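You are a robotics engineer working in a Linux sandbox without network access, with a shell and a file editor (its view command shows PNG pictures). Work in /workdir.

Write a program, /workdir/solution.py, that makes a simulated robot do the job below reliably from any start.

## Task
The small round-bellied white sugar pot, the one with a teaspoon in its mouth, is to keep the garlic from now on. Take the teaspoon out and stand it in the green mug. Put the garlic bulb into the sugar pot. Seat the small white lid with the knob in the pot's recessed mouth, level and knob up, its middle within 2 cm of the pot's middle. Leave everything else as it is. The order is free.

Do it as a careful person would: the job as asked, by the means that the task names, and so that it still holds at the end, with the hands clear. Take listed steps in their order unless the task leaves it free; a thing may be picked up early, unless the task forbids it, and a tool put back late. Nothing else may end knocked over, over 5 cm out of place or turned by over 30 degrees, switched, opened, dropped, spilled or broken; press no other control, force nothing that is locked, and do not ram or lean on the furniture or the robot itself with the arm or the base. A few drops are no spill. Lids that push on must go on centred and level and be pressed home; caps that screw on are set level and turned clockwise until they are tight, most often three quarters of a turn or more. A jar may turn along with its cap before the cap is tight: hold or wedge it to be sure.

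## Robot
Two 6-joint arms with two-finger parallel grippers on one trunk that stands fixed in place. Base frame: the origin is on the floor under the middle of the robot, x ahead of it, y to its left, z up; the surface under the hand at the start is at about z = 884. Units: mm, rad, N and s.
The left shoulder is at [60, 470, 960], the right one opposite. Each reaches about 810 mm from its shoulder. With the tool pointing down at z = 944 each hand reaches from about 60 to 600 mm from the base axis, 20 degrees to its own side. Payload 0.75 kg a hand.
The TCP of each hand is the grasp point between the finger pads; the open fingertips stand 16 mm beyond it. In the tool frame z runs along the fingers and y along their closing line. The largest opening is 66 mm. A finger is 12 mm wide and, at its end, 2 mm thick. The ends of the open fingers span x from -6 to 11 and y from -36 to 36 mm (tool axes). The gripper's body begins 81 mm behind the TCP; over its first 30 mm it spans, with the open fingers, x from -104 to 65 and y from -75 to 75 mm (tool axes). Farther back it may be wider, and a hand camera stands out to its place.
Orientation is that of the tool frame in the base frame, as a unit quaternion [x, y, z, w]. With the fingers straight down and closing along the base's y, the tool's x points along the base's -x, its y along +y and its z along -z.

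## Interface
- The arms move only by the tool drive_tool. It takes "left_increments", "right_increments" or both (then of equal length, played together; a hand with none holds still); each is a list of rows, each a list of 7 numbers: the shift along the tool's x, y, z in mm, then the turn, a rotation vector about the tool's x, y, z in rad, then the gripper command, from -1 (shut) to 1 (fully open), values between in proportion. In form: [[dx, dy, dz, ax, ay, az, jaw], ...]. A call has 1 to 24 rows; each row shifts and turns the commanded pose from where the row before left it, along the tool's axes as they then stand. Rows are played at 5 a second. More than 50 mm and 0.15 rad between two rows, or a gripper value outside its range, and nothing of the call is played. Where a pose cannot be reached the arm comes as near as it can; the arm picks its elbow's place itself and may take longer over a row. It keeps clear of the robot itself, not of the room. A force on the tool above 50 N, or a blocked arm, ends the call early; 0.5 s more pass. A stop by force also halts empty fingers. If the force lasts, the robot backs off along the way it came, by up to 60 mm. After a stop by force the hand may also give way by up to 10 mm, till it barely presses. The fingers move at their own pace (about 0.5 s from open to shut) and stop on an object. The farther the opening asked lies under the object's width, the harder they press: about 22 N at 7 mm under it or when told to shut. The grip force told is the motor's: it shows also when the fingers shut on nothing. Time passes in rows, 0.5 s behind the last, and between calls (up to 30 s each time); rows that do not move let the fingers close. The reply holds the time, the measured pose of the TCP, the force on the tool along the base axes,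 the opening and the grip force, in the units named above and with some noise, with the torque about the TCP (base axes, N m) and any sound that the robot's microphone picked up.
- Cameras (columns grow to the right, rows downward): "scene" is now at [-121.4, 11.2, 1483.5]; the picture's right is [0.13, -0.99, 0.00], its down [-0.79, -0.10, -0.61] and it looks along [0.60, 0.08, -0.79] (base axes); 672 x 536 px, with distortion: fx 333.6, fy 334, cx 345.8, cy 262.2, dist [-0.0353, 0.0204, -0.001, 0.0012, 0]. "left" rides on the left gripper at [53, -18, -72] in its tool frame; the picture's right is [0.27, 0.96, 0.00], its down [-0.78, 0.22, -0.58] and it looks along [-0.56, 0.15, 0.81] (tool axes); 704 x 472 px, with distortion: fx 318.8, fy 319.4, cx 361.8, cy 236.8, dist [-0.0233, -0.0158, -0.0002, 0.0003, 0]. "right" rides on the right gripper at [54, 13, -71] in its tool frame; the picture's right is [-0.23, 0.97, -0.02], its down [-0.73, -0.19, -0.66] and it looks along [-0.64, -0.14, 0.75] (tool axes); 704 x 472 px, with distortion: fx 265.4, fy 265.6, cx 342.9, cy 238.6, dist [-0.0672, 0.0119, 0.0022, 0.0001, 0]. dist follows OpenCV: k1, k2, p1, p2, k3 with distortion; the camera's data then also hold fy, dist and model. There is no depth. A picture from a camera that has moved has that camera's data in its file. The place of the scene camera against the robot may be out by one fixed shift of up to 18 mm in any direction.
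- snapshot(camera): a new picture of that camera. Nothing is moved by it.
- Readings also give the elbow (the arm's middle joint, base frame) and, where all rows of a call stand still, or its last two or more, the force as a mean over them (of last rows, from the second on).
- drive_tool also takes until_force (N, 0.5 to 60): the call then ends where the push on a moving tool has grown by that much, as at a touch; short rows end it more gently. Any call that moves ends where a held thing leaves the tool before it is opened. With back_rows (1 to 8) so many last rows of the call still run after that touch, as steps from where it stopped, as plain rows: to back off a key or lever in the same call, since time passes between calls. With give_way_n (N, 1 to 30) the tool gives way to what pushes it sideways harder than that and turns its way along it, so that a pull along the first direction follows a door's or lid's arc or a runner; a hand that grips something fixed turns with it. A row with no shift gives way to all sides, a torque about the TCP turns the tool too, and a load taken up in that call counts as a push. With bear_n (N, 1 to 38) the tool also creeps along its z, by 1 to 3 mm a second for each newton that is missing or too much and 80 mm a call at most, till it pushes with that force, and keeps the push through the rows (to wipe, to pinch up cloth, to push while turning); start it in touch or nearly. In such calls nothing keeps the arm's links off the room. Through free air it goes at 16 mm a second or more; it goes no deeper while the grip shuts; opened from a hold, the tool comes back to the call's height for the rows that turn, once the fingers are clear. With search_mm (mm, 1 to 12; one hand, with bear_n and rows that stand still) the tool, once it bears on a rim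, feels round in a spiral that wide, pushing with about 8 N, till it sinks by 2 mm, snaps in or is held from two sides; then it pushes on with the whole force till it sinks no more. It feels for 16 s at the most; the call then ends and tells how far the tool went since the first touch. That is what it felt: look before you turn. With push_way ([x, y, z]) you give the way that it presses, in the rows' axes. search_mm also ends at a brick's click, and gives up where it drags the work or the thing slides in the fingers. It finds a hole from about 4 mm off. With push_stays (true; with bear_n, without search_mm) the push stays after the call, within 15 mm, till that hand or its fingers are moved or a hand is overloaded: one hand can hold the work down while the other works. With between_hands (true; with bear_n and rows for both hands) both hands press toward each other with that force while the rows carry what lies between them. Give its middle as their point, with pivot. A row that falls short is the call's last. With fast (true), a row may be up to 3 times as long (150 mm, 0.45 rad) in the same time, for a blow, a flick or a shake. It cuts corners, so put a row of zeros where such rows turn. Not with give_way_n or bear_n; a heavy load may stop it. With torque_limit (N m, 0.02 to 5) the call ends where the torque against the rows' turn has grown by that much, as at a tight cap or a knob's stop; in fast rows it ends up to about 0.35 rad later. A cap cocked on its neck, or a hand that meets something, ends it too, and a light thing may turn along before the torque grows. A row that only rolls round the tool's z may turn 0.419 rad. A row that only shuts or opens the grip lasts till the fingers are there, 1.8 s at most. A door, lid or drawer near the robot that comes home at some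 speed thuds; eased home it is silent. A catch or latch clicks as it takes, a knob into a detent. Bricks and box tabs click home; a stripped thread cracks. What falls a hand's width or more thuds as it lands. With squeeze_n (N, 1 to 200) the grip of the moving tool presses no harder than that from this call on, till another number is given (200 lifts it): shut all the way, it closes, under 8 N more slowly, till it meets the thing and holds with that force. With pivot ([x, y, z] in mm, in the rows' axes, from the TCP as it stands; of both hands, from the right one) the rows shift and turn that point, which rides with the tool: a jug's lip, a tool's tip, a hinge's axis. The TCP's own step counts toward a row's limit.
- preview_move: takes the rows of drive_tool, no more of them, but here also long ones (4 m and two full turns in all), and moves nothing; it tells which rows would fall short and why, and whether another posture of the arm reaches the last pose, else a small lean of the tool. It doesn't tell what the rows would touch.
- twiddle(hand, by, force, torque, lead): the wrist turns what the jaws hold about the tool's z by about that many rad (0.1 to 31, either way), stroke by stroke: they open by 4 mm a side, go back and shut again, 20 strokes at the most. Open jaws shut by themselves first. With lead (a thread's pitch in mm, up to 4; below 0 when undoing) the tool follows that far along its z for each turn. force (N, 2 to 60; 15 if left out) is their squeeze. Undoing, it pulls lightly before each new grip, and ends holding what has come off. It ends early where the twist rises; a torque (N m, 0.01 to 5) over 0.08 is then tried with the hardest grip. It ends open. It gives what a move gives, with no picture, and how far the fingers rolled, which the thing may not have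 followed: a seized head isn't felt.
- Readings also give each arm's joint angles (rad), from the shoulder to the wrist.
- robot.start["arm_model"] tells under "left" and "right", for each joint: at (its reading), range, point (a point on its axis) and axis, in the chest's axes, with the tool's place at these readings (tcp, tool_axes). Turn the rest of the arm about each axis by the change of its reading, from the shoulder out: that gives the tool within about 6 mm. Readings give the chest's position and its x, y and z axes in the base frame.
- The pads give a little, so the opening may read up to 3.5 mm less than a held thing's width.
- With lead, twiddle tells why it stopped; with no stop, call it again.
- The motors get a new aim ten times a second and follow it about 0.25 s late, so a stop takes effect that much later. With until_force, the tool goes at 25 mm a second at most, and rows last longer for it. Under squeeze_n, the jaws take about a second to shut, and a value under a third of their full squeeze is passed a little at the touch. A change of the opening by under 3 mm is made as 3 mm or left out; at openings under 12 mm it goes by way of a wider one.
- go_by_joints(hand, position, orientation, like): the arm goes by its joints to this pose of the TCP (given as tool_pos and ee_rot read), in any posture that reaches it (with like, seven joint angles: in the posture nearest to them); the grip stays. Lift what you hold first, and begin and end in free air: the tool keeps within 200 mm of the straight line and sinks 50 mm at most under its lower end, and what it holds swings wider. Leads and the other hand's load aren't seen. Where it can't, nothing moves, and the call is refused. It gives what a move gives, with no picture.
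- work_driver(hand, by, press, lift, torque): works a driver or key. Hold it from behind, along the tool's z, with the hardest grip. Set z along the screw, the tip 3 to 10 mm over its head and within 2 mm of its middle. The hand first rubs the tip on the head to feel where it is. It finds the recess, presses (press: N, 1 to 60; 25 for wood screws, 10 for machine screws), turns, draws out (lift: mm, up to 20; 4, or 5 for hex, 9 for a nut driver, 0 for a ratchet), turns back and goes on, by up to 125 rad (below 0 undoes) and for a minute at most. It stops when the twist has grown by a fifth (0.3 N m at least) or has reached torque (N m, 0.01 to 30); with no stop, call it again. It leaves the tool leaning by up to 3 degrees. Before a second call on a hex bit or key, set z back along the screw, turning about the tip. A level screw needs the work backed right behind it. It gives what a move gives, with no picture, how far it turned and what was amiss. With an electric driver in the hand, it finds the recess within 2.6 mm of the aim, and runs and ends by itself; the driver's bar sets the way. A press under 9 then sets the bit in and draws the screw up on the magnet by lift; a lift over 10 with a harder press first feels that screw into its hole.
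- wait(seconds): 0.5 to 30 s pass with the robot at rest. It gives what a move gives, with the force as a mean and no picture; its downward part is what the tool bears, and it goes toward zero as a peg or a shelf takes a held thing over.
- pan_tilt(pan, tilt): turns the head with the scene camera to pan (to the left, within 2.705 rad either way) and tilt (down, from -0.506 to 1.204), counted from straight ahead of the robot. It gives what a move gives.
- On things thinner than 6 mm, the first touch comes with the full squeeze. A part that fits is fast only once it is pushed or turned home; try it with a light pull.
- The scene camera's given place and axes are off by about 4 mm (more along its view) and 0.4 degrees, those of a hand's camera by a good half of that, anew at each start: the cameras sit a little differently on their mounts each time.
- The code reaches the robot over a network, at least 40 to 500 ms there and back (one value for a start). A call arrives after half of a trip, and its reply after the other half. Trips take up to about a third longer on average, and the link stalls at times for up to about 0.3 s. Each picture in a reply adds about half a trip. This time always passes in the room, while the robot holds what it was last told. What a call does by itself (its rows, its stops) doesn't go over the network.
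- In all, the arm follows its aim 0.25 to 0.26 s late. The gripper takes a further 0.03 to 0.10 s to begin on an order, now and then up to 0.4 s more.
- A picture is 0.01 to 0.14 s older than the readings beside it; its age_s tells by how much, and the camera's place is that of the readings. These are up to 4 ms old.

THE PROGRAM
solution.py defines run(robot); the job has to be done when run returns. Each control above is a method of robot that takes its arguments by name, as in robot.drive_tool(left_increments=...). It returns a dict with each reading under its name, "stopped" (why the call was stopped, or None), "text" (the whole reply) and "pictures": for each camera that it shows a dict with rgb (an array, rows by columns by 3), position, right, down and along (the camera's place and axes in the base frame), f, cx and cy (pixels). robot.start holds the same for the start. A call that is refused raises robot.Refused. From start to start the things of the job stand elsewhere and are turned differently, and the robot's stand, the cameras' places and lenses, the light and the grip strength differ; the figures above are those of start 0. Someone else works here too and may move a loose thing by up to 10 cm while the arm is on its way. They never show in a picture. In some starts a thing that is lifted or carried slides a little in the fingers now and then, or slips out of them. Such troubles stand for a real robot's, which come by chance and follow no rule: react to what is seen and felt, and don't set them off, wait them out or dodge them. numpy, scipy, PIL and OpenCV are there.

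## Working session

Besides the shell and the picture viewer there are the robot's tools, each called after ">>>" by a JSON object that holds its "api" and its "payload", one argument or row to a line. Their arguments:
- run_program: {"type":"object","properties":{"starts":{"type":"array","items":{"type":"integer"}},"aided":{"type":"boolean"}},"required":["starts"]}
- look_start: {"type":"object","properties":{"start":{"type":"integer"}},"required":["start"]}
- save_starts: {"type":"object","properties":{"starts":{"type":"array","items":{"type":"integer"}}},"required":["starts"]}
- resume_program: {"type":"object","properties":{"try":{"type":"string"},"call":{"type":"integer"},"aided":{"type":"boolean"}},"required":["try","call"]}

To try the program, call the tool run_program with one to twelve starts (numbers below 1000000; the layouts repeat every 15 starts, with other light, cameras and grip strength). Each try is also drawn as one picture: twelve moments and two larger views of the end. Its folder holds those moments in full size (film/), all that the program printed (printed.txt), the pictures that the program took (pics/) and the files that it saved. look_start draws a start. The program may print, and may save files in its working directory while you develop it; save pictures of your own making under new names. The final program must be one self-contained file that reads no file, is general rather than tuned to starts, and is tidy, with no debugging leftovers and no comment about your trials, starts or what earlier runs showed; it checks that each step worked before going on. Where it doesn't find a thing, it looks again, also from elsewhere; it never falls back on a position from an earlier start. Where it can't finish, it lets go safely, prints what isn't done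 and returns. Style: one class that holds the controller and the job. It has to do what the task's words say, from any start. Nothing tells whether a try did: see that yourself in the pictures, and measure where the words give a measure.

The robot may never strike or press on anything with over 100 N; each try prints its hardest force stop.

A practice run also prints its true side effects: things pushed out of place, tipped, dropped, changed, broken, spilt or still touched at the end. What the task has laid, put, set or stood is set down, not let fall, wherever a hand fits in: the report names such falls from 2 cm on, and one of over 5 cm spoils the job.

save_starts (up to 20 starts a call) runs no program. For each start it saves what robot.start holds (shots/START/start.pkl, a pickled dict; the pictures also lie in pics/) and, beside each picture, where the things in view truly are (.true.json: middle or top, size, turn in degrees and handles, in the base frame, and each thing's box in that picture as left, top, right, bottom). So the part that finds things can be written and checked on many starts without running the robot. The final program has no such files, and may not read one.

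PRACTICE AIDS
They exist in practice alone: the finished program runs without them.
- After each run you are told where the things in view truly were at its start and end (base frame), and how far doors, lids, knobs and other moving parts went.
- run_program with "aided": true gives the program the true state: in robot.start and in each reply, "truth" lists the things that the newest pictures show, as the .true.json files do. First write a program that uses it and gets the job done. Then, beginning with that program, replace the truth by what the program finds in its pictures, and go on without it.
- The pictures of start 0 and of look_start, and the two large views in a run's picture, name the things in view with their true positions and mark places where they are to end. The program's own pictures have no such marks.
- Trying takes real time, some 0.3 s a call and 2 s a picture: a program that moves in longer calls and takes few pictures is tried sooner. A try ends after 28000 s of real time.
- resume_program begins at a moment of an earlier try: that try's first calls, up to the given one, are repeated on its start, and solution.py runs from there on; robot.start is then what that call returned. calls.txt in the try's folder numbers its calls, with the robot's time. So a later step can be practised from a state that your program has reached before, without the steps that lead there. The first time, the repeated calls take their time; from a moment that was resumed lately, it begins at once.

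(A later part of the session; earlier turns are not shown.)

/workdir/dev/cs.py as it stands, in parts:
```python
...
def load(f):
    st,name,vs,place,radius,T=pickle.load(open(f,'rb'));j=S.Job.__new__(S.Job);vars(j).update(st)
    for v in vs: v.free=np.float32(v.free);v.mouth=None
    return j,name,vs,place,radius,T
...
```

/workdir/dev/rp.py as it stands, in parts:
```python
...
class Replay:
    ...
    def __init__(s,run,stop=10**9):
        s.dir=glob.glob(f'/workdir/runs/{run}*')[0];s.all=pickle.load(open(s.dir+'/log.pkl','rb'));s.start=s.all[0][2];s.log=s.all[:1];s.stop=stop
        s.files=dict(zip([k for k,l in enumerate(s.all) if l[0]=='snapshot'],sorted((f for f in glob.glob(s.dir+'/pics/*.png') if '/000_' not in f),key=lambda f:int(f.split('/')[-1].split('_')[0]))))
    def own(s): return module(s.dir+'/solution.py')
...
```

>>> {"api": "run_program", "payload": {
  "starts": [102,103,104,105,106,107,108,109,110,111]
}}

```text
start 102: the program ran to its end; ended at 296 s after 156 calls; force stops 0; side effects: none; picture: runs/025_start102/film.png
truly, at the start (base frame, mm): teaspoon middle [507.0, 11.0, 1005.0], turned -69.0 degrees; mug top [555.0, 174.0, 940.0], turned 31.0 degrees; garlic bulb middle [434.0, 239.0, 959.0], turned 136.0 degrees; sugar bowl middle [507.0, 11.0, 966.0], turned -69.0 degrees; sugar bowl lid middle [579.0, -242.0, 951.0], turned -23.0 degrees; mug middle [570.0, 184.0, 981.0], turned 31.0 degrees
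truly, at the end (base frame, mm): teaspoon middle [563.0, 171.0, 998.0], turned 158.0 degrees; mug top [555.0, 174.0, 940.0], turned 31.0 degrees; garlic bulb middle [504.0, 11.0, 967.0], turned 128.0 degrees; sugar bowl middle [505.0, 10.0, 966.0], turned -69.0 degrees; sugar bowl lid middle [506.0, 11.0, 1011.0], turned 8.0 degrees
truly, parts that move: dial turns from 0 (shut) to 355 (open) degrees: 0 at the start, 0 to 0 on the way, 0 at the end; right hot plate heat dial turns from 210 (shut) to 0 (open) degrees: 210 at the start, 210 to 210 on the way, 210 at the end; left hot plate heat dial turns from 210 (shut) to 0 (open) degrees: 210 at the start, 210 to 210 on the way, 210 at the end; kitchen scale tare button slides from 0 (shut) to 2 (open) mm: -0 at the start, -0 to -0 on the way, -0 at the end; left unit top drawer slides from 0 (shut) to 388 (open) mm: 67.9 at the start, 67.9 to 67.9 on the way, 67.9 at the end
Done.

start 103: the program ran to its end; ended at 277 s after 153 calls; force stops 0; side effects: none; picture: runs/025_start103/film.png
truly, at the start (base frame, mm): teaspoon middle [473.0, -32.0, 956.0], turned -80.0 degrees; mug top [558.0, 206.0, 894.0], turned -69.0 degrees; garlic bulb middle [443.0, 117.0, 912.0], turned -59.0 degrees; sugar bowl middle [473.0, -33.0, 918.0], turned -80.0 degrees; sugar bowl lid middle [430.0, -296.0, 904.0], turned 42.0 degrees; mug middle [564.0, 189.0, 933.0], turned -69.0 degrees; dial middle [644.0, -251.0, 933.0], turned to 0.0 degrees (shut 0.0, open 355.0); kitchen timer middle [644.0, -251.0, 904.0], turned -112.0 degrees
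truly, at the end (base frame, mm): teaspoon middle [566.0, 203.0, 949.0], turned 159.0 degrees; mug top [558.0, 206.0, 894.0], turned -69.0 degrees; garlic bulb middle [472.0, -33.0, 920.0], turned -65.0 degrees; sugar bowl middle [472.0, -33.0, 918.0], turned -80.0 degrees; sugar bowl lid middle [472.0, -34.0, 962.0], turned 65.0 degrees; kitchen scale tare button middle [579.0, -477.0, 910.0], slid to -0.0 (shut 0.0, open 1.0); mug middle [564.0, 189.0, 933.0], turned -69.0 degrees
truly, parts that move: dial turns from 0 (shut) to 355 (open) degrees: 0 at the start, 0 to 0 on the way, 0 at the end; kitchen scale tare button slides from 0 (shut) to 1 (open) mm: -0 at the start, -0 to -0 on the way, -0 at the end; right hot plate heat dial turns from 210 (shut) to 0 (open) degrees: 210 at the start, 210 to 210 on the way, 210 at the end; left hot plate heat dial turns from 210 (shut) to 0 (open) degrees: 210 at the start, 210 to 210 on the way, 210 at the end; left unit top drawer slides from 0 (shut) to 370 (open) mm: 0 at the start, 0 to 0 on the way, 0 at the end; left unit second drawer slides from 0 (shut) to 370 (open) mm: 0 at the start, 0 to 0 on the way, 0 at the end
Done.

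start 104: the program ran to its end; ended at 282 s after 155 calls; force stops 0; side effects: none; picture: runs/025_start104/film.png
truly, at the start (base frame, mm): teaspoon middle [415.0, -63.0, 989.0], turned -100.0 degrees; garlic bulb middle [352.0, 86.0, 944.0], turned 110.0 degrees; sugar bowl middle [415.0, -63.0, 951.0], turned -100.0 degrees; sugar bowl lid middle [465.0, -264.0, 936.0], turned 49.0 degrees; dial middle [563.0, -283.0, 966.0], turned to 0.0 degrees (shut 0.0, open 355.0); kitchen timer middle [563.0, -283.0, 936.0], turned -94.0 degrees; mug middle [574.0, 119.0, 966.0], turned 58.0 degrees
truly, at the end (base frame, mm): teaspoon middle [570.0, 97.0, 983.0], turned 133.0 degrees; mug top [564.0, 104.0, 925.0], turned 58.0 degrees; garlic bulb middle [416.0, -61.0, 952.0], turned 114.0 degrees; sugar bowl middle [416.0, -63.0, 951.0], turned -100.0 degrees; sugar bowl lid middle [416.0, -63.0, 996.0], turned 64.0 degrees; kitchen scale tare button middle [538.0, -525.0, 943.0], slid to -0.0 (shut 0.0, open 2.0); dial middle [563.0, -283.0, 966.0], turned to 0.0 degrees (shut 0.0, open 355.0); kitchen timer middle [563.0, -283.0, 936.0], turned -94.0 degrees; kitchen scale middle [652.0, -447.0, 946.0], turned -84.0 degrees; tongs middle [459.0, -455.0, 771.0], turned -6.0 degrees
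truly, parts that move: dial turns from 0 (shut) to 355 (open) degrees: 0 at the start, 0 to 0 on the way, 0 at the end; right hot plate heat dial turns from 210 (shut) to 0 (open) degrees: 210 at the start, 210 to 210 on the way, 210 at the end; kitchen scale tare button slides from 0 (shut) to 2 (open) mm: -0 at the start, -0 to -0 on the way, -0 at the end; left hot plate heat dial turns from 210 (shut) to 0 (open) degrees: 210 at the start, 210 to 210 on the way, 210 at the end; left unit top drawer slides from 0 (shut) to 380 (open) mm: 34.5 at the start, 34.5 to 34.5 on the way, 34.5 at the end
Done.

start 105: the program ran to its end; ended at 270 s after 146 calls; force stops 0; side effects: none; picture: runs/025_start105/film.png
truly, at the start (base frame, mm): teaspoon middle [390.0, 27.0, 953.0], turned -73.0 degrees; garlic bulb middle [349.0, 197.0, 909.0], turned -63.0 degrees; sugar bowl middle [390.0, 26.0, 916.0], turned -73.0 degrees; sugar bowl lid middle [360.0, -178.0, 902.0], turned 7.0 degrees; mug middle [484.0, 171.0, 930.0], turned 84.0 degrees; dial middle [532.0, -191.0, 931.0], turned to 0.0 degrees (shut 0.0, open 355.0); kitchen timer middle [532.0, -191.0, 901.0], turned -123.0 degrees
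truly, at the end (base frame, mm): teaspoon middle [489.0, 148.0, 947.0], turned 129.0 degrees; mug top [482.0, 154.0, 891.0], turned 84.0 degrees; garlic bulb middle [389.0, 26.0, 917.0], turned -71.0 degrees; sugar bowl middle [390.0, 26.0, 916.0], turned -73.0 degrees; sugar bowl lid middle [390.0, 25.0, 959.0], turned 19.0 degrees; kitchen scale tare button middle [597.0, -399.0, 907.0], slid to -0.0 (shut 0.0, open 1.0); left hot plate heat dial middle [626.0, 521.0, 926.0], turned to 210.0 degrees (shut 210.0, open 0.0); mug middle [484.0, 171.0, 930.0], turned 84.0 degrees; dial middle [532.0, -191.0, 931.0], turned to 0.0 degrees (shut 0.0, open 355.0); hot plate plug middle [599.0, 777.0, 1060.0], turned 3.0 degrees; right hot plate heat dial middle [638.0, 297.0, 926.0], turned to 210.0 degrees (shut 210.0, open 0.0); kitchen timer middle [532.0, -191.0, 901.0], turned -123.0 degrees
truly, parts that move: dial turns from 0 (shut) to 355 (open) degrees: 0 at the start, 0 to 0 on the way, 0 at the end; right hot plate heat dial turns from 210 (shut) to 0 (open) degrees: 210 at the start, 210 to 210 on the way, 210 at the end; left hot plate heat dial turns from 210 (shut) to 0 (open) degrees: 210 at the start, 210 to 210 on the way, 210 at the end; kitchen scale tare button slides from 0 (shut) to 1 (open) mm: -0 at the start, -0 to -0 on the way, -0 at the end; left unit top drawer slides from 0 (shut) to 371 (open) mm: 0 at the start, 0 to 0 on the way, 0 at the end
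Done.

start 106: the program ran to its end; ended at 273 s after 164 calls; force stops 0; side effects: none; picture: runs/025_start106/film.png
truly, at the start (base frame, mm): teaspoon middle [432.0, -47.0, 999.0], turned -71.0 degrees; garlic bulb middle [410.0, 176.0, 953.0], turned 111.0 degrees; sugar bowl middle [432.0, -47.0, 960.0], turned -71.0 degrees; sugar bowl lid middle [527.0, -179.0, 945.0], turned -130.0 degrees; mug middle [532.0, 271.0, 975.0], turned 32.0 degrees; dial middle [612.0, -248.0, 975.0], turned to 0.0 degrees (shut 0.0, open 355.0); kitchen timer middle [612.0, -248.0, 944.0], turned -36.0 degrees
truly, at the end (base frame, mm): teaspoon middle [525.0, 258.0, 992.0], turned 157.0 degrees; mug top [516.0, 261.0, 933.0], turned 32.0 degrees; garlic bulb middle [432.0, -47.0, 961.0], turned 94.0 degrees; sugar bowl middle [431.0, -47.0, 960.0], turned -71.0 degrees; sugar bowl lid middle [431.0, -47.0, 1005.0], turned -109.0 degrees; mug middle [532.0, 271.0, 975.0], turned 32.0 degrees; kitchen scale tare button middle [623.0, -498.0, 951.0], slid to -0.0 (shut 0.0, open 2.0); left hot plate heat dial middle [677.0, 480.0, 971.0], turned to 210.0 degrees (shut 210.0, open 0.0); hot plate plug middle [652.0, 749.0, 1111.0], turned 2.0 degrees
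truly, parts that move: dial turns from 0 (shut) to 355 (open) degrees: 0 at the start, 0 to 0 on the way, 0 at the end; right hot plate heat dial turns from 210 (shut) to 0 (open) degrees: 210 at the start, 210 to 210 on the way, 210 at the end; kitchen scale tare button slides from 0 (shut) to 2 (open) mm: -0 at the start, -0 to -0 on the way, -0 at the end; left hot plate heat dial turns from 210 (shut) to 0 (open) degrees: 210 at the start, 210 to 210 on the way, 210 at the end; left unit top drawer slides from 0 (shut) to 389 (open) mm: 0 at the start, 0 to 0 on the way, 0 at the end
Done.

start 107: the program ran to its end; ended at 322 s after 165 calls; force stops 0; side effects: none; picture: runs/025_start107/film.png
truly, at the start (base frame, mm): teaspoon middle [483.0, -42.0, 997.0], turned -102.0 degrees; mug top [605.0, 84.0, 932.0], turned 59.0 degrees; garlic bulb middle [500.0, 75.0, 951.0], turned 117.0 degrees; sugar bowl middle [483.0, -42.0, 958.0], turned -102.0 degrees; sugar bowl lid middle [529.0, -262.0, 943.0], turned -57.0 degrees
truly, at the end (base frame, mm): teaspoon middle [597.0, 93.0, 989.0], turned -36.0 degrees; mug top [605.0, 85.0, 932.0], turned 59.0 degrees; garlic bulb middle [485.0, -44.0, 959.0], turned 109.0 degrees; sugar bowl middle [482.0, -43.0, 958.0], turned -103.0 degrees; sugar bowl lid middle [483.0, -42.0, 1003.0], turned -41.0 degrees; kitchen scale tare button middle [619.0, -583.0, 949.0], slid to -0.0 (shut 0.0, open 2.0)
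truly, parts that move: dial turns from 0 (shut) to 355 (open) degrees: 0 at the start, 0 to 0 on the way, 0 at the end; kitchen scale tare button slides from 0 (shut) to 2 (open) mm: -0 at the start, -0 to -0 on the way, -0 at the end; right hot plate heat dial turns from 210 (shut) to 0 (open) degrees: 210 at the start, 210 to 210 on the way, 210 at the end; left hot plate heat dial turns from 210 (shut) to 0 (open) degrees: 210 at the start, 210 to 210 on the way, 210 at the end; left unit top drawer slides from 0 (shut) to 389 (open) mm: 0 at the start, 0 to 0 on the way, 0 at the end
Done.

start 108: the program ran to its end; ended at 265 s after 150 calls; force stops 0; side effects: none; picture: runs/025_start108/film.png
truly, at the start (base frame, mm): teaspoon middle [485.0, -78.0, 988.0], turned -76.0 degrees; mug top [561.0, 194.0, 924.0], turned 159.0 degrees; garlic bulb middle [493.0, 90.0, 943.0], turned -43.0 degrees; sugar bowl middle [485.0, -78.0, 950.0], turned -76.0 degrees; sugar bowl lid middle [464.0, -249.0, 935.0], turned 54.0 degrees; mug middle [545.0, 201.0, 965.0], turned 159.0 degrees
truly, at the end (base frame, mm): teaspoon middle [577.0, 184.0, 986.0], turned 143.0 degrees; mug top [561.0, 194.0, 924.0], turned 159.0 degrees; garlic bulb middle [488.0, -79.0, 951.0], turned -54.0 degrees; sugar bowl middle [487.0, -80.0, 950.0], turned -77.0 degrees; sugar bowl lid middle [487.0, -81.0, 994.0], turned 70.0 degrees; kitchen scale tare button middle [662.0, -532.0, 941.0], slid to -0.0 (shut 0.0, open 2.0); mug middle [545.0, 200.0, 965.0], turned 159.0 degrees
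truly, parts that move: dial turns from 0 (shut) to 355 (open) degrees: 0 at the start, 0 to 0 on the way, 0 at the end; right hot plate heat dial turns from 210 (shut) to 0 (open) degrees: 210 at the start, 210 to 210 on the way, 210 at the end; left hot plate heat dial turns from 210 (shut) to 0 (open) degrees: 210 at the start, 210 to 210 on the way, 210 at the end; kitchen scale tare button slides from 0 (shut) to 2 (open) mm: -0 at the start, -0 to -0 on the way, -0 at the end; left unit top drawer slides from 0 (shut) to 380 (open) mm: 66.7 at the start, 66.7 to 66.7 on the way, 66.7 at the end
Done.

start 109: the program ran to its end; ended at 258 s after 154 calls; force stops 0; side effects: none; picture: runs/025_start109/film.png
truly, at the start (base frame, mm): teaspoon middle [386.0, -27.0, 978.0], turned -92.0 degrees; garlic bulb middle [333.0, 193.0, 933.0], turned 104.0 degrees; sugar bowl middle [386.0, -28.0, 940.0], turned -92.0 degrees; sugar bowl lid middle [338.0, -301.0, 926.0], turned -76.0 degrees; mug middle [499.0, 144.0, 955.0], turned -82.0 degrees; dial middle [578.0, -251.0, 955.0], turned to 0.0 degrees (shut 0.0, open 355.0); kitchen timer middle [578.0, -251.0, 925.0], turned -67.0 degrees; right hot plate heat dial middle [635.0, 226.0, 951.0], turned to 210.0 degrees (shut 210.0, open 0.0)
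truly, at the end (base frame, mm): teaspoon middle [502.0, 155.0, 972.0], turned 129.0 degrees; mug top [497.0, 162.0, 915.0], turned -82.0 degrees; garlic bulb middle [386.0, -27.0, 941.0], turned 96.0 degrees; sugar bowl middle [386.0, -27.0, 940.0], turned -93.0 degrees; sugar bowl lid middle [385.0, -27.0, 985.0], turned -51.0 degrees; kitchen scale tare button middle [523.0, -516.0, 932.0], slid to -0.0 (shut 0.0, open 2.0); left hot plate heat dial middle [643.0, 456.0, 951.0], turned to 210.0 degrees (shut 210.0, open 0.0); dial middle [578.0, -251.0, 955.0], turned to 0.0 degrees (shut 0.0, open 355.0); hot plate plug middle [639.0, 719.0, 1088.0], turned -2.0 degrees; kitchen scale middle [633.0, -432.0, 936.0], turned -81.0 degrees; kitchen timer middle [578.0, -251.0, 925.0], turned -67.0 degrees; mug middle [499.0, 144.0, 955.0], turned -82.0 degrees
truly, parts that move: dial turns from 0 (shut) to 355 (open) degrees: 0 at the start, 0 to 0 on the way, 0 at the end; right hot plate heat dial turns from 210 (shut) to 0 (open) degrees: 210 at the start, 210 to 210 on the way, 210 at the end; left hot plate heat dial turns from 210 (shut) to 0 (open) degrees: 210 at the start, 210 to 210 on the way, 210 at the end; kitchen scale tare button slides from 0 (shut) to 2 (open) mm: -0 at the start, -0 to -0 on the way, -0 at the end; left unit top drawer slides from 0 (shut) to 380 (open) mm: 0 at the start, 0 to 0 on the way, 0 at the end; left unit second drawer slides from 0 (shut) to 380 (open) mm: 26.6 at the start, 26.6 to 26.6 on the way, 26.6 at the end
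Done.

start 110: the program ran to its end; ended at 282 s after 160 calls; force stops 0; side effects: none; picture: runs/025_start110/film.png
truly, at the start (base frame, mm): teaspoon middle [477.0, 46.0, 978.0], turned -95.0 degrees; mug top [503.0, 188.0, 915.0], turned -22.0 degrees; garlic bulb middle [419.0, 273.0, 933.0], turned -64.0 degrees; sugar bowl middle [477.0, 46.0, 940.0], turned -95.0 degrees; sugar bowl lid middle [530.0, -229.0, 926.0], turned -63.0 degrees; mug middle [519.0, 182.0, 955.0], turned -22.0 degrees; kitchen scale tare button middle [658.0, -408.0, 932.0], slid to -0.0 (shut 0.0, open 2.0)
truly, at the end (base frame, mm): teaspoon middle [508.0, 182.0, 972.0], turned 141.0 degrees; mug top [503.0, 188.0, 915.0], turned -22.0 degrees; garlic bulb middle [476.0, 46.0, 941.0], turned -80.0 degrees; sugar bowl middle [476.0, 46.0, 940.0], turned -95.0 degrees; sugar bowl lid middle [476.0, 45.0, 985.0], turned -49.0 degrees; mug middle [519.0, 182.0, 955.0], turned -22.0 degrees
truly, parts that move: kitchen scale tare button slides from 0 (shut) to 2 (open) mm: -0 at the start, -0 to -0 on the way, -0 at the end; dial turns from 0 (shut) to 355 (open) degrees: 0 at the start, 0 to 0 on the way, 0 at the end; right hot plate heat dial turns from 210 (shut) to 0 (open) degrees: 210 at the start, 210 to 210 on the way, 210 at the end; left hot plate heat dial turns from 210 (shut) to 0 (open) degrees: 210 at the start, 210 to 210 on the way, 210 at the end; left unit top drawer slides from 0 (shut) to 380 (open) mm: 0 at the start, 0 to 0 on the way, 0 at the end
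Done.

start 111: the program ran to its end; ended at 303 s after 162 calls; force stops 0; side effects: none; picture: runs/025_start111/film.png
truly, at the start (base frame, mm): teaspoon middle [436.0, -30.0, 955.0], turned -85.0 degrees; garlic bulb middle [347.0, 216.0, 911.0], turned 177.0 degrees; sugar bowl middle [436.0, -30.0, 918.0], turned -85.0 degrees; sugar bowl lid middle [429.0, -313.0, 904.0], turned 149.0 degrees; mug middle [458.0, 167.0, 932.0], turned 95.0 degrees; dial middle [627.0, -240.0, 933.0], turned to 0.0 degrees (shut 0.0, open 355.0)
truly, at the end (base frame, mm): teaspoon middle [470.0, 136.0, 953.0], turned 125.0 degrees; mug top [460.0, 150.0, 893.0], turned 95.0 degrees; garlic bulb middle [434.0, -29.0, 919.0], turned 161.0 degrees; sugar bowl middle [435.0, -30.0, 918.0], turned -85.0 degrees; sugar bowl lid middle [435.0, -30.0, 961.0], turned 178.0 degrees; kitchen scale tare button middle [596.0, -465.0, 910.0], slid to -0.0 (shut 0.0, open 1.0); mug middle [458.0, 167.0, 932.0], turned 95.0 degrees; left hot plate heat dial middle [668.0, 454.0, 928.0], turned to 210.0 degrees (shut 210.0, open 0.0); hot plate plug middle [653.0, 711.0, 1062.0], turned 0.0 degrees
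truly, parts that move: dial turns from 0 (shut) to 355 (open) degrees: 0 at the start, 0 to 0 on the way, 0 at the end; right hot plate heat dial turns from 210 (shut) to 0 (open) degrees: 210 at the start, 210 to 210 on the way, 210 at the end; left hot plate heat dial turns from 210 (shut) to 0 (open) degrees: 210 at the start, 210 to 210 on the way, 210 at the end; kitchen scale tare button slides from 0 (shut) to 1 (open) mm: -0 at the start, -0 to -0 on the way, -0 at the end; left unit top drawer slides from 0 (shut) to 371 (open) mm: 0 at the start, 0 to 0 on the way, 0 at the end; left unit second drawer slides from 0 (shut) to 371 (open) mm: 0 at the start, 0 to 0 on the way, 0 at the end
Done.
```

View /workdir/runs/025_start107/film.png

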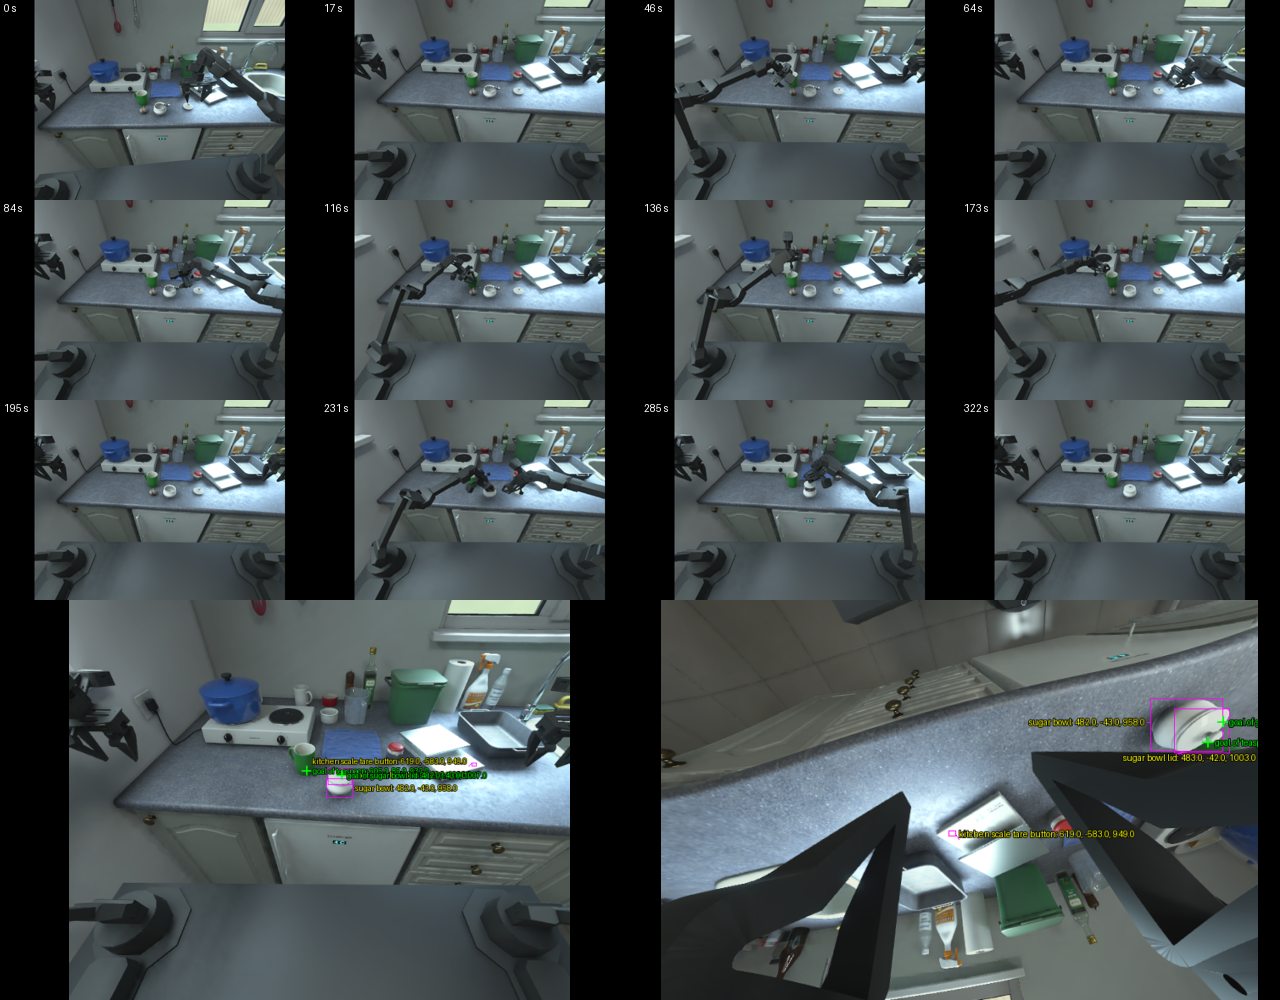

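```bash
cd /workdir; ls runs/025_start107 runs/025_start107/film; ls runs/025_start107/pics | grep png | tail -4; cat runs/025_*/printed.txt | sort | uniq -c; python - <<'EOF'
import glob,cv2,numpy as np
T=[]
for d in sorted(glob.glob('/workdir/runs/025_*')):
    f=sorted(glob.glob(d+'/pics/*.png'),key=lambda f:int(f.split('/')[-1].split('_')[0]))[-1]
    im=cv2.imread(f);h,w=im.shape[:2];im=cv2.resize(im[h//2-150:h//2+150,w//2-150:w//2+150],(320,320));cv2.putText(im,d[-3:],(5,22),0,0.8,(0,0,255),2);T.append(im)
cv2.imwrite('/workdir/dev/ends025.png',np.vstack([np.hstack(T[:5]),np.hstack(T[5:])]))
EOF
```

```text
runs/025_start107:
calls.txt
film
film.png
pics
printed.txt
solution.py

runs/025_start107/film:
00_0s.png
01_17s.png
02_46s.png
03_64s.png
04_84s.png
05_116s.png
06_136s.png
07_173s.png
08_195s.png
09_231s.png
10_285s.png
11_322s.png
178_right.png
191_right.png
193_right.png
195_right.png
     10 Done.
```

View /workdir/dev/ends025.png

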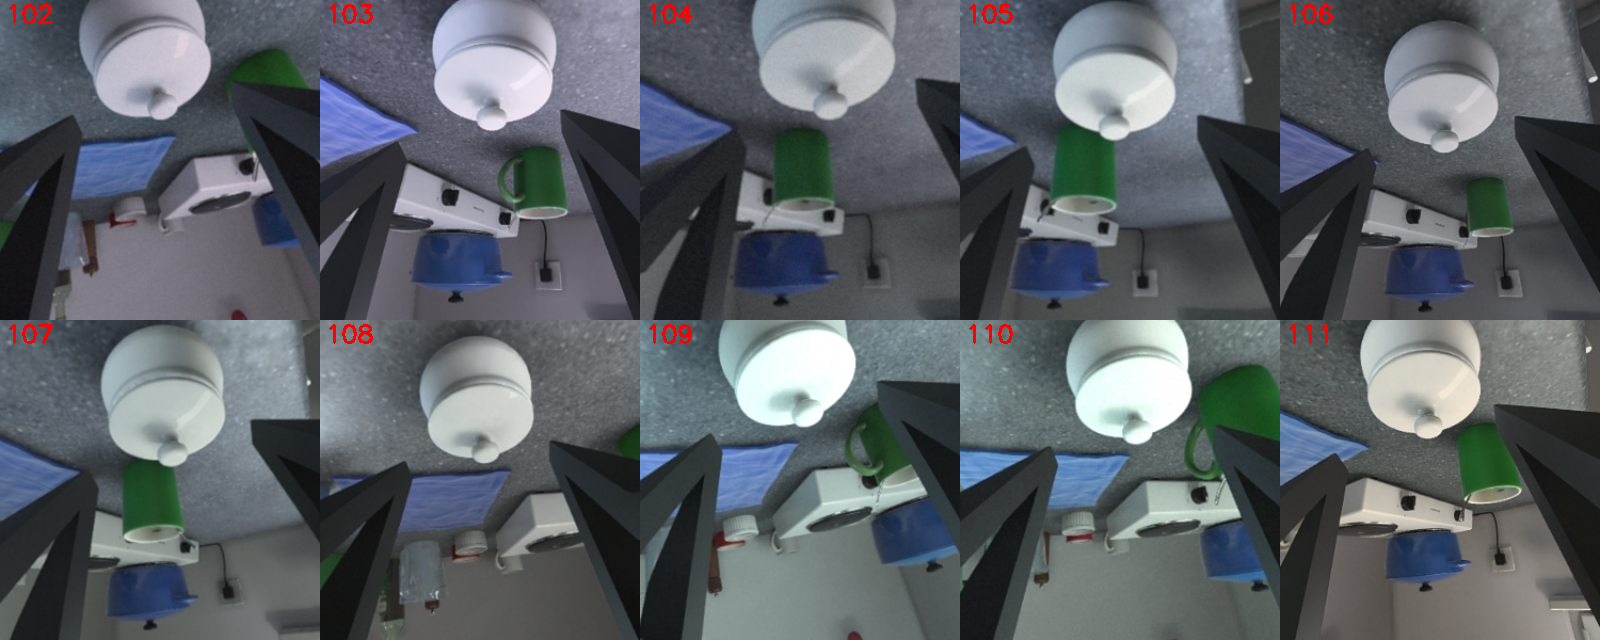

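```bash
cd /workdir; cmp solution.py runs/025_start107/solution.py && echo same; head -5 runs/025_start107/calls.txt | cut -c1-200; ls runs/025_start107/pics | grep png | tr '\n' ' '; cat runs/025_start107/pics/195_right.json | head -c 400
```

```text
same
1 3.1 s drive_tool
2 3.4 s snapshot
3 5.5 s drive_tool
4 5.8 s snapshot
5 7.5 s drive_tool
000_left.png 000_right.png 000_scene.png 002_left.png 005_left.png 007_right.png 009_right.png 014_scene.png 017_left.png 019_left.png 022_left.png 024_left.png 027_left.png 029_left.png 032_left.png 034_left.png 037_left.png 043_right.png 045_right.png 048_right.png 050_right.png 053_right.png 055_right.png 058_right.png 061_right.png 065_scene.png 067_left.png 071_left.png 087_right.png 088_left.png 093_right.png 095_left.png 110_left.png 113_left.png 115_left.png 118_scene.png 120_left.png 122_left.png 136_right.png 137_left.png 151_left.png 154_left.png 156_left.png 158_scene.png 161_right.png 166_right.png 168_right.png 177_left.png 178_right.png 191_right.png 193_right.png 195_right.png {"position": [412.1, -148.1, 1101.7], "right": [-0.7831, 0.6101, 0.1209], "down": [0.3575, 0.2825, 0.8902], "along": [0.5089, 0.7403, -0.4393], "f": 215.1, "cx": 365.2, "cy": 243.7, "fy": 215.4, "dist": [-0.0865, 0.0186, 0.0004, 0.0014, 0], "model": "radial", "age_s": 0.03}
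```

>>> {"api": "run_program", "payload": {
  "starts": [112,113,114,115,116]
}}

```text
start 112: the program ran to its end; ended at 264 s after 156 calls; force stops 0; side effects: none; picture: runs/026_start112/film.png
truly, at the start (base frame, mm): teaspoon middle [461.0, 49.0, 954.0], turned -83.0 degrees; garlic bulb middle [394.0, 229.0, 910.0], turned -63.0 degrees; sugar bowl middle [461.0, 49.0, 917.0], turned -83.0 degrees; sugar bowl lid middle [425.0, -77.0, 903.0], turned -176.0 degrees; mug middle [514.0, 248.0, 932.0], turned -107.0 degrees; dial middle [619.0, -173.0, 932.0], turned to 0.0 degrees (shut 0.0, open 355.0); kitchen timer middle [619.0, -173.0, 902.0], turned -85.0 degrees
truly, at the end (base frame, mm): teaspoon middle [526.0, 259.0, 948.0], turned 148.0 degrees; mug top [520.0, 265.0, 892.0], turned -107.0 degrees; garlic bulb middle [461.0, 47.0, 918.0], turned -70.0 degrees; sugar bowl middle [459.0, 48.0, 917.0], turned -83.0 degrees; sugar bowl lid middle [459.0, 47.0, 960.0], turned -164.0 degrees; mug middle [514.0, 248.0, 932.0], turned -107.0 degrees; kitchen scale tare button middle [620.0, -405.0, 909.0], slid to -0.0 (shut 0.0, open 1.0)
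truly, parts that move: dial turns from 0 (shut) to 355 (open) degrees: 0 at the start, 0 to 0 on the way, 0 at the end; kitchen scale tare button slides from 0 (shut) to 1 (open) mm: -0 at the start, -0 to -0 on the way, -0 at the end; right hot plate heat dial turns from 210 (shut) to 0 (open) degrees: 210 at the start, 210 to 210 on the way, 210 at the end; left hot plate heat dial turns from 210 (shut) to 0 (open) degrees: 210 at the start, 210 to 210 on the way, 210 at the end; left unit top drawer slides from 0 (shut) to 370 (open) mm: 45.8 at the start, 45.8 to 45.8 on the way, 45.8 at the end
Done.

start 113: the program ran to its end; ended at 266 s after 152 calls; force stops 0; side effects: none; picture: runs/026_start113/film.png
truly, at the start (base frame, mm): teaspoon middle [424.0, -20.0, 965.0], turned -79.0 degrees; mug top [543.0, 122.0, 902.0], turned 13.0 degrees; garlic bulb middle [433.0, 195.0, 921.0], turned -171.0 degrees; sugar bowl middle [424.0, -20.0, 927.0], turned -79.0 degrees; sugar bowl lid middle [377.0, -165.0, 913.0], turned 151.0 degrees; mug middle [560.0, 126.0, 942.0], turned 13.0 degrees; dial middle [578.0, -228.0, 942.0], turned to 0.0 degrees (shut 0.0, open 355.0); kitchen timer middle [578.0, -228.0, 912.0], turned -44.0 degrees
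truly, at the end (base frame, mm): teaspoon middle [547.0, 114.0, 959.0], turned 129.0 degrees; mug top [543.0, 121.0, 902.0], turned 13.0 degrees; garlic bulb middle [423.0, -18.0, 928.0], turned 173.0 degrees; sugar bowl middle [423.0, -20.0, 927.0], turned -79.0 degrees; sugar bowl lid middle [423.0, -21.0, 971.0], turned 163.0 degrees; kitchen scale tare button middle [599.0, -447.0, 919.0], slid to -0.0 (shut 0.0, open 1.0); left hot plate heat dial middle [644.0, 467.0, 938.0], turned to 210.0 degrees (shut 210.0, open 0.0); hot plate plug middle [619.0, 723.0, 1071.0], turned 3.0 degrees; dial middle [578.0, -228.0, 942.0], turned to 0.0 degrees (shut 0.0, open 355.0)
truly, parts that move: dial turns from 0 (shut) to 355 (open) degrees: 0 at the start, 0 to 0 on the way, 0 at the end; right hot plate heat dial turns from 210 (shut) to 0 (open) degrees: 210 at the start, 210 to 210 on the way, 210 at the end; left hot plate heat dial turns from 210 (shut) to 0 (open) degrees: 210 at the start, 210 to 210 on the way, 210 at the end; kitchen scale tare button slides from 0 (shut) to 1 (open) mm: -0 at the start, -0 to -0 on the way, -0 at the end; left unit top drawer slides from 0 (shut) to 371 (open) mm: 0 at the start, 0 to 0 on the way, 0 at the end
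Done.

start 114: the program ran to its end; ended at 253 s after 155 calls; force stops 0; side effects: none; picture: runs/026_start114/film.png
truly, at the start (base frame, mm): teaspoon middle [472.0, -16.0, 973.0], turned -84.0 degrees; mug top [542.0, 199.0, 910.0], turned -11.0 degrees; garlic bulb middle [444.0, 147.0, 928.0], turned -178.0 degrees; sugar bowl middle [472.0, -16.0, 935.0], turned -84.0 degrees; sugar bowl lid middle [491.0, -192.0, 921.0], turned 123.0 degrees; mug middle [559.0, 195.0, 950.0], turned -11.0 degrees; dial middle [609.0, -224.0, 950.0], turned to 0.0 degrees (shut 0.0, open 355.0); kitchen timer middle [609.0, -224.0, 920.0], turned -91.0 degrees
truly, at the end (base frame, mm): teaspoon middle [554.0, 196.0, 969.0], turned 155.0 degrees; mug top [542.0, 199.0, 910.0], turned -11.0 degrees; garlic bulb middle [471.0, -17.0, 936.0], turned 173.0 degrees; sugar bowl middle [472.0, -18.0, 935.0], turned -85.0 degrees; sugar bowl lid middle [471.0, -19.0, 980.0], turned 140.0 degrees; kitchen scale tare button middle [627.0, -461.0, 927.0], slid to -0.0 (shut 0.0, open 2.0); mug middle [559.0, 195.0, 950.0], turned -11.0 degrees
truly, parts that move: dial turns from 0 (shut) to 355 (open) degrees: 0 at the start, 0 to 0 on the way, 0 at the end; kitchen scale tare button slides from 0 (shut) to 2 (open) mm: -0 at the start, -0 to -0 on the way, -0 at the end; right hot plate heat dial turns from 210 (shut) to 0 (open) degrees: 210 at the start, 210 to 210 on the way, 210 at the end; left hot plate heat dial turns from 210 (shut) to 0 (open) degrees: 210 at the start, 210 to 210 on the way, 210 at the end; left unit top drawer slides from 0 (shut) to 380 (open) mm: 63.8 at the start, 63.8 to 63.8 on the way, 63.8 at the end
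Done.

start 115: the program ran to its end; ended at 306 s after 160 calls; force stops 0; side effects: none; picture: runs/026_start115/film.png
truly, at the start (base frame, mm): teaspoon middle [421.0, 31.0, 971.0], turned -86.0 degrees; mug top [531.0, 242.0, 908.0], turned 156.0 degrees; garlic bulb middle [324.0, 147.0, 926.0], turned 0.0 degrees; sugar bowl middle [421.0, 31.0, 933.0], turned -86.0 degrees; sugar bowl lid middle [508.0, -123.0, 919.0], turned 179.0 degrees; mug middle [514.0, 250.0, 948.0], turned 156.0 degrees; kitchen scale tare button middle [626.0, -405.0, 925.0], slid to -0.0 (shut 0.0, open 2.0); right hot plate heat dial middle [641.0, 309.0, 944.0], turned to 210.0 degrees (shut 210.0, open 0.0)
truly, at the end (base frame, mm): teaspoon middle [540.0, 240.0, 965.0], turned 148.0 degrees; mug top [531.0, 242.0, 908.0], turned 156.0 degrees; garlic bulb middle [421.0, 29.0, 934.0], turned 1.0 degrees; sugar bowl middle [420.0, 30.0, 933.0], turned -85.0 degrees; sugar bowl lid middle [421.0, 30.0, 978.0], turned -161.0 degrees; mug middle [514.0, 250.0, 948.0], turned 156.0 degrees; left hot plate heat dial middle [620.0, 538.0, 944.0], turned to 210.0 degrees (shut 210.0, open 0.0); kitchen scale tare button middle [626.0, -405.0, 925.0], slid to -0.0 (shut 0.0, open 2.0); right hot plate heat dial middle [641.0, 309.0, 944.0], turned to 210.0 degrees (shut 210.0, open 0.0)
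truly, parts that move: kitchen scale tare button slides from 0 (shut) to 2 (open) mm: -0 at the start, -0 to -0 on the way, -0 at the end; right hot plate heat dial turns from 210 (shut) to 0 (open) degrees: 210 at the start, 210 to 210 on the way, 210 at the end; dial turns from 0 (shut) to 355 (open) degrees: 0 at the start, 0 to 0 on the way, 0 at the end; left hot plate heat dial turns from 210 (shut) to 0 (open) degrees: 210 at the start, 210 to 210 on the way, 210 at the end; left unit top drawer slides from 0 (shut) to 380 (open) mm: 0 at the start, 0 to 0 on the way, 0 at the end
Done.

start 116: the program ran to its end; ended at 320 s after 174 calls; force stops 0; side effects: none; picture: runs/026_start116/film.png
truly, at the start (base frame, mm): teaspoon middle [375.0, -7.0, 962.0], turned -91.0 degrees; garlic bulb middle [430.0, 121.0, 918.0], turned -174.0 degrees; sugar bowl middle [375.0, -7.0, 925.0], turned -91.0 degrees; sugar bowl lid middle [361.0, -165.0, 910.0], turned 125.0 degrees; mug middle [443.0, 291.0, 939.0], turned 120.0 degrees; dial middle [521.0, -221.0, 940.0], turned to 0.0 degrees (shut 0.0, open 355.0); kitchen timer middle [521.0, -221.0, 910.0], turned -79.0 degrees; right hot plate heat dial middle [655.0, 230.0, 935.0], turned to 210.0 degrees (shut 210.0, open 0.0)
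truly, at the end (base frame, mm): teaspoon middle [455.0, 283.0, 956.0], turned -108.0 degrees; garlic bulb middle [374.0, -8.0, 926.0], turned 178.0 degrees; sugar bowl middle [375.0, -7.0, 925.0], turned -92.0 degrees; sugar bowl lid middle [374.0, -7.0, 968.0], turned 134.0 degrees; kitchen scale tare button middle [503.0, -455.0, 916.0], slid to -0.0 (shut 0.0, open 1.0); mug middle [443.0, 291.0, 939.0], turned 120.0 degrees; dial middle [521.0, -221.0, 940.0], turned to 0.0 degrees (shut 0.0, open 355.0); kitchen timer middle [521.0, -221.0, 910.0], turned -79.0 degrees; kitchen scale middle [629.0, -404.0, 920.0], turned -96.0 degrees; left hot plate heat dial middle [679.0, 455.0, 935.0], turned to 210.0 degrees (shut 210.0, open 0.0); left unit top drawer middle [417.0, -550.0, 753.0], slid to 0.0 (shut 0.0, open 373.0)
truly, parts that move: dial turns from 0 (shut) to 355 (open) degrees: 0 at the start, 0 to 0 on the way, 0 at the end; right hot plate heat dial turns from 210 (shut) to 0 (open) degrees: 210 at the start, 210 to 210 on the way, 210 at the end; kitchen scale tare button slides from 0 (shut) to 1 (open) mm: -0 at the start, -0 to -0 on the way, -0 at the end; left hot plate heat dial turns from 210 (shut) to 0 (open) degrees: 210 at the start, 210 to 210 on the way, 210 at the end; left unit top drawer slides from 0 (shut) to 373 (open) mm: 0 at the start, 0 to 0 on the way, 0 at the end
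Starting over with the lid: the right arm stopped: stopped in row 1 (right hand): the held thing left the tool; the commanded pose is now the measured one
Done.
```

```bash
cd /workdir; python - <<'EOF'
import glob,pickle
from collections import Counter
C=Counter()
for d in sorted(glob.glob('/workdir/runs/0[12]*')):
    try: L=pickle.load(open(d+'/log.pkl','rb'));o=open(d+'/out.txt').read()
    except Exception: continue
    if not o.rstrip().endswith('Done.'): continue
    T={}
    for l in L:
        for t in l[2].get('truth',[]):
            if 'centre' in t: T[t['name']]=t
    p,l,g=(T[n] for n in('sugar bowl','sugar bowl lid','garlic bulb'))
    C[('garlic lying' if g['centre'][2]-p['centre'][2]<-3 else 'garlic upright',l.get('tilt'),l['centre'][2]-p['centre'][2])]+=1
for k in sorted(C): print(k,C[k])
EOF
```

```text
('garlic lying', 0, 43.0) 1
('garlic upright', 0, -14.0) 1
('garlic upright', 2, 43.0) 16
('garlic upright', 2, 44.0) 12
('garlic upright', 2, 45.0) 30
```

```bash
cd /workdir; python - <<'EOF'
import glob,pickle
for d in sorted(glob.glob('/workdir/runs/0[012]*')):
    try: L=pickle.load(open(d+'/log.pkl','rb'));o=open(d+'/out.txt').read()
    except Exception: continue
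    if not o.rstrip().endswith('Done.'): continue
    T={}
    for l in L:
        for t in l[2].get('truth',[]):
            if 'centre' in t: T[t['name']]=t
    if len(T)<3: continue
    p,l,g=(T[n] for n in('sugar bowl','sugar bowl lid','garlic bulb'));k=int(d.split('start')[1])%15
    if l.get('tilt')!=2: print(d[14:],'layout',k,'lid',l['centre'],l['size'],l.get('tilt'),l.get('foot_top_z'),'pot',p['centre'],p.get('foot_top_z'),'garlic',g['centre'],g.get('tilt'),g.get('foot_top_z'),'credence' in open(d+'/solution.py').read())
    elif d[14:17]=='024': print('   ',d[14:],k,l['centre'][2],l.get('foot_top_z'),p.get('foot_top_z'),g.get('foot_top_z'),g.get('tilt'))
EOF
python - <<'EOF'
import glob,cv2,numpy as np
T=[]
for d in sorted(glob.glob('/workdir/runs/026_*')):
    f=sorted(glob.glob(d+'/pics/*.png'),key=lambda f:int(f.split('/')[-1].split('_')[0]))[-1]
    im=cv2.imread(f);h,w=im.shape[:2];im=cv2.resize(im[h//2-180:h//2+120,w//2-150:w//2+150],(300,300));cv2.putText(im,d[-3:],(5,22),0,0.8,(0,0,255),2);T.append(im)
cv2.imwrite('/workdir/dev/ends026.png',np.hstack(T))
EOF
```

```text
017_start23 layout 8 lid [377.0, -148.0, 913.0] [76.0, 76.0, 35.0] 0 [896.0, 931.0] pot [425.0, -20.0, 927.0] [896.0, 959.0] garlic [424.0, -18.0, 928.0] 0 [903.0, 954.0] False
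020_start43 layout 13 lid [472.0, -33.0, 961.0] [76.0, 76.0, 35.0] 0 [943.0, 978.0] pot [473.0, -33.0, 918.0] [887.0, 950.0] garlic [478.0, -39.0, 910.0] 135 [871.0, 949.0] True
    024_start72 12 1011.0 [991.0, 1031.0] [933.0, 999.0] [941.0, 993.0] 0
    024_start78 3 994.0 [975.0, 1014.0] [917.0, 982.0] [925.0, 976.0] 0
    024_start79 4 985.0 [965.0, 1004.0] [908.0, 973.0] [916.0, 967.0] 0
    024_start80 5 985.0 [965.0, 1004.0] [908.0, 973.0] [916.0, 967.0] 0
    024_start81 6 961.0 [942.0, 980.0] [886.0, 950.0] [894.0, 944.0] 0
    024_start82 7 960.0 [941.0, 979.0] [885.0, 949.0] [893.0, 943.0] 0
    024_start83 8 971.0 [952.0, 990.0] [896.0, 959.0] [903.0, 954.0] 0
    024_start84 9 980.0 [960.0, 999.0] [903.0, 968.0] [911.0, 962.0] 0
    024_start85 10 978.0 [959.0, 997.0] [901.0, 966.0] [909.0, 960.0] 0
    024_start86 11 968.0 [949.0, 988.0] [893.0, 957.0] [901.0, 951.0] 0
```

View /workdir/dev/ends026.png

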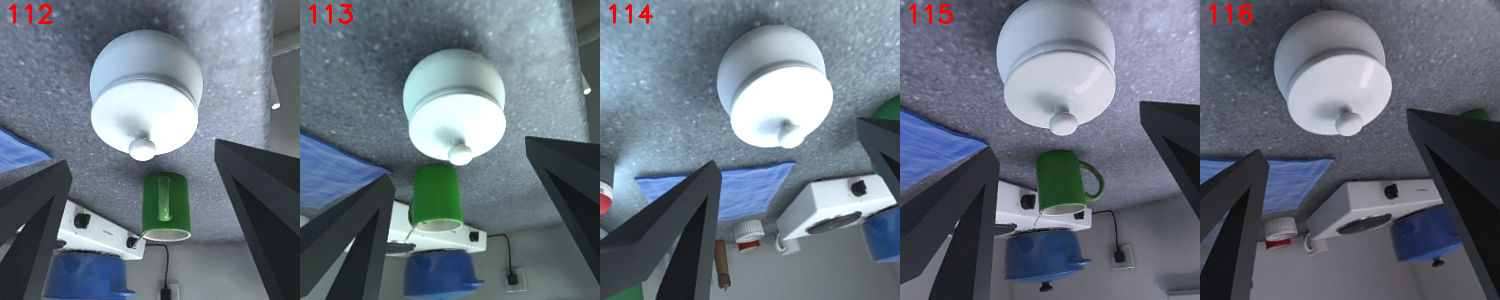

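```bash
cd /workdir; cmp solution.py runs/026_start116/solution.py && cmp solution.py runs/025_start102/solution.py && echo identical; grep -c "^class " solution.py; grep -nE "DEV|truth|pickle|[^_]open\(" solution.py; tail -4 solution.py
```

```text
identical
1


def run(robot):
    Job(robot).work()
```

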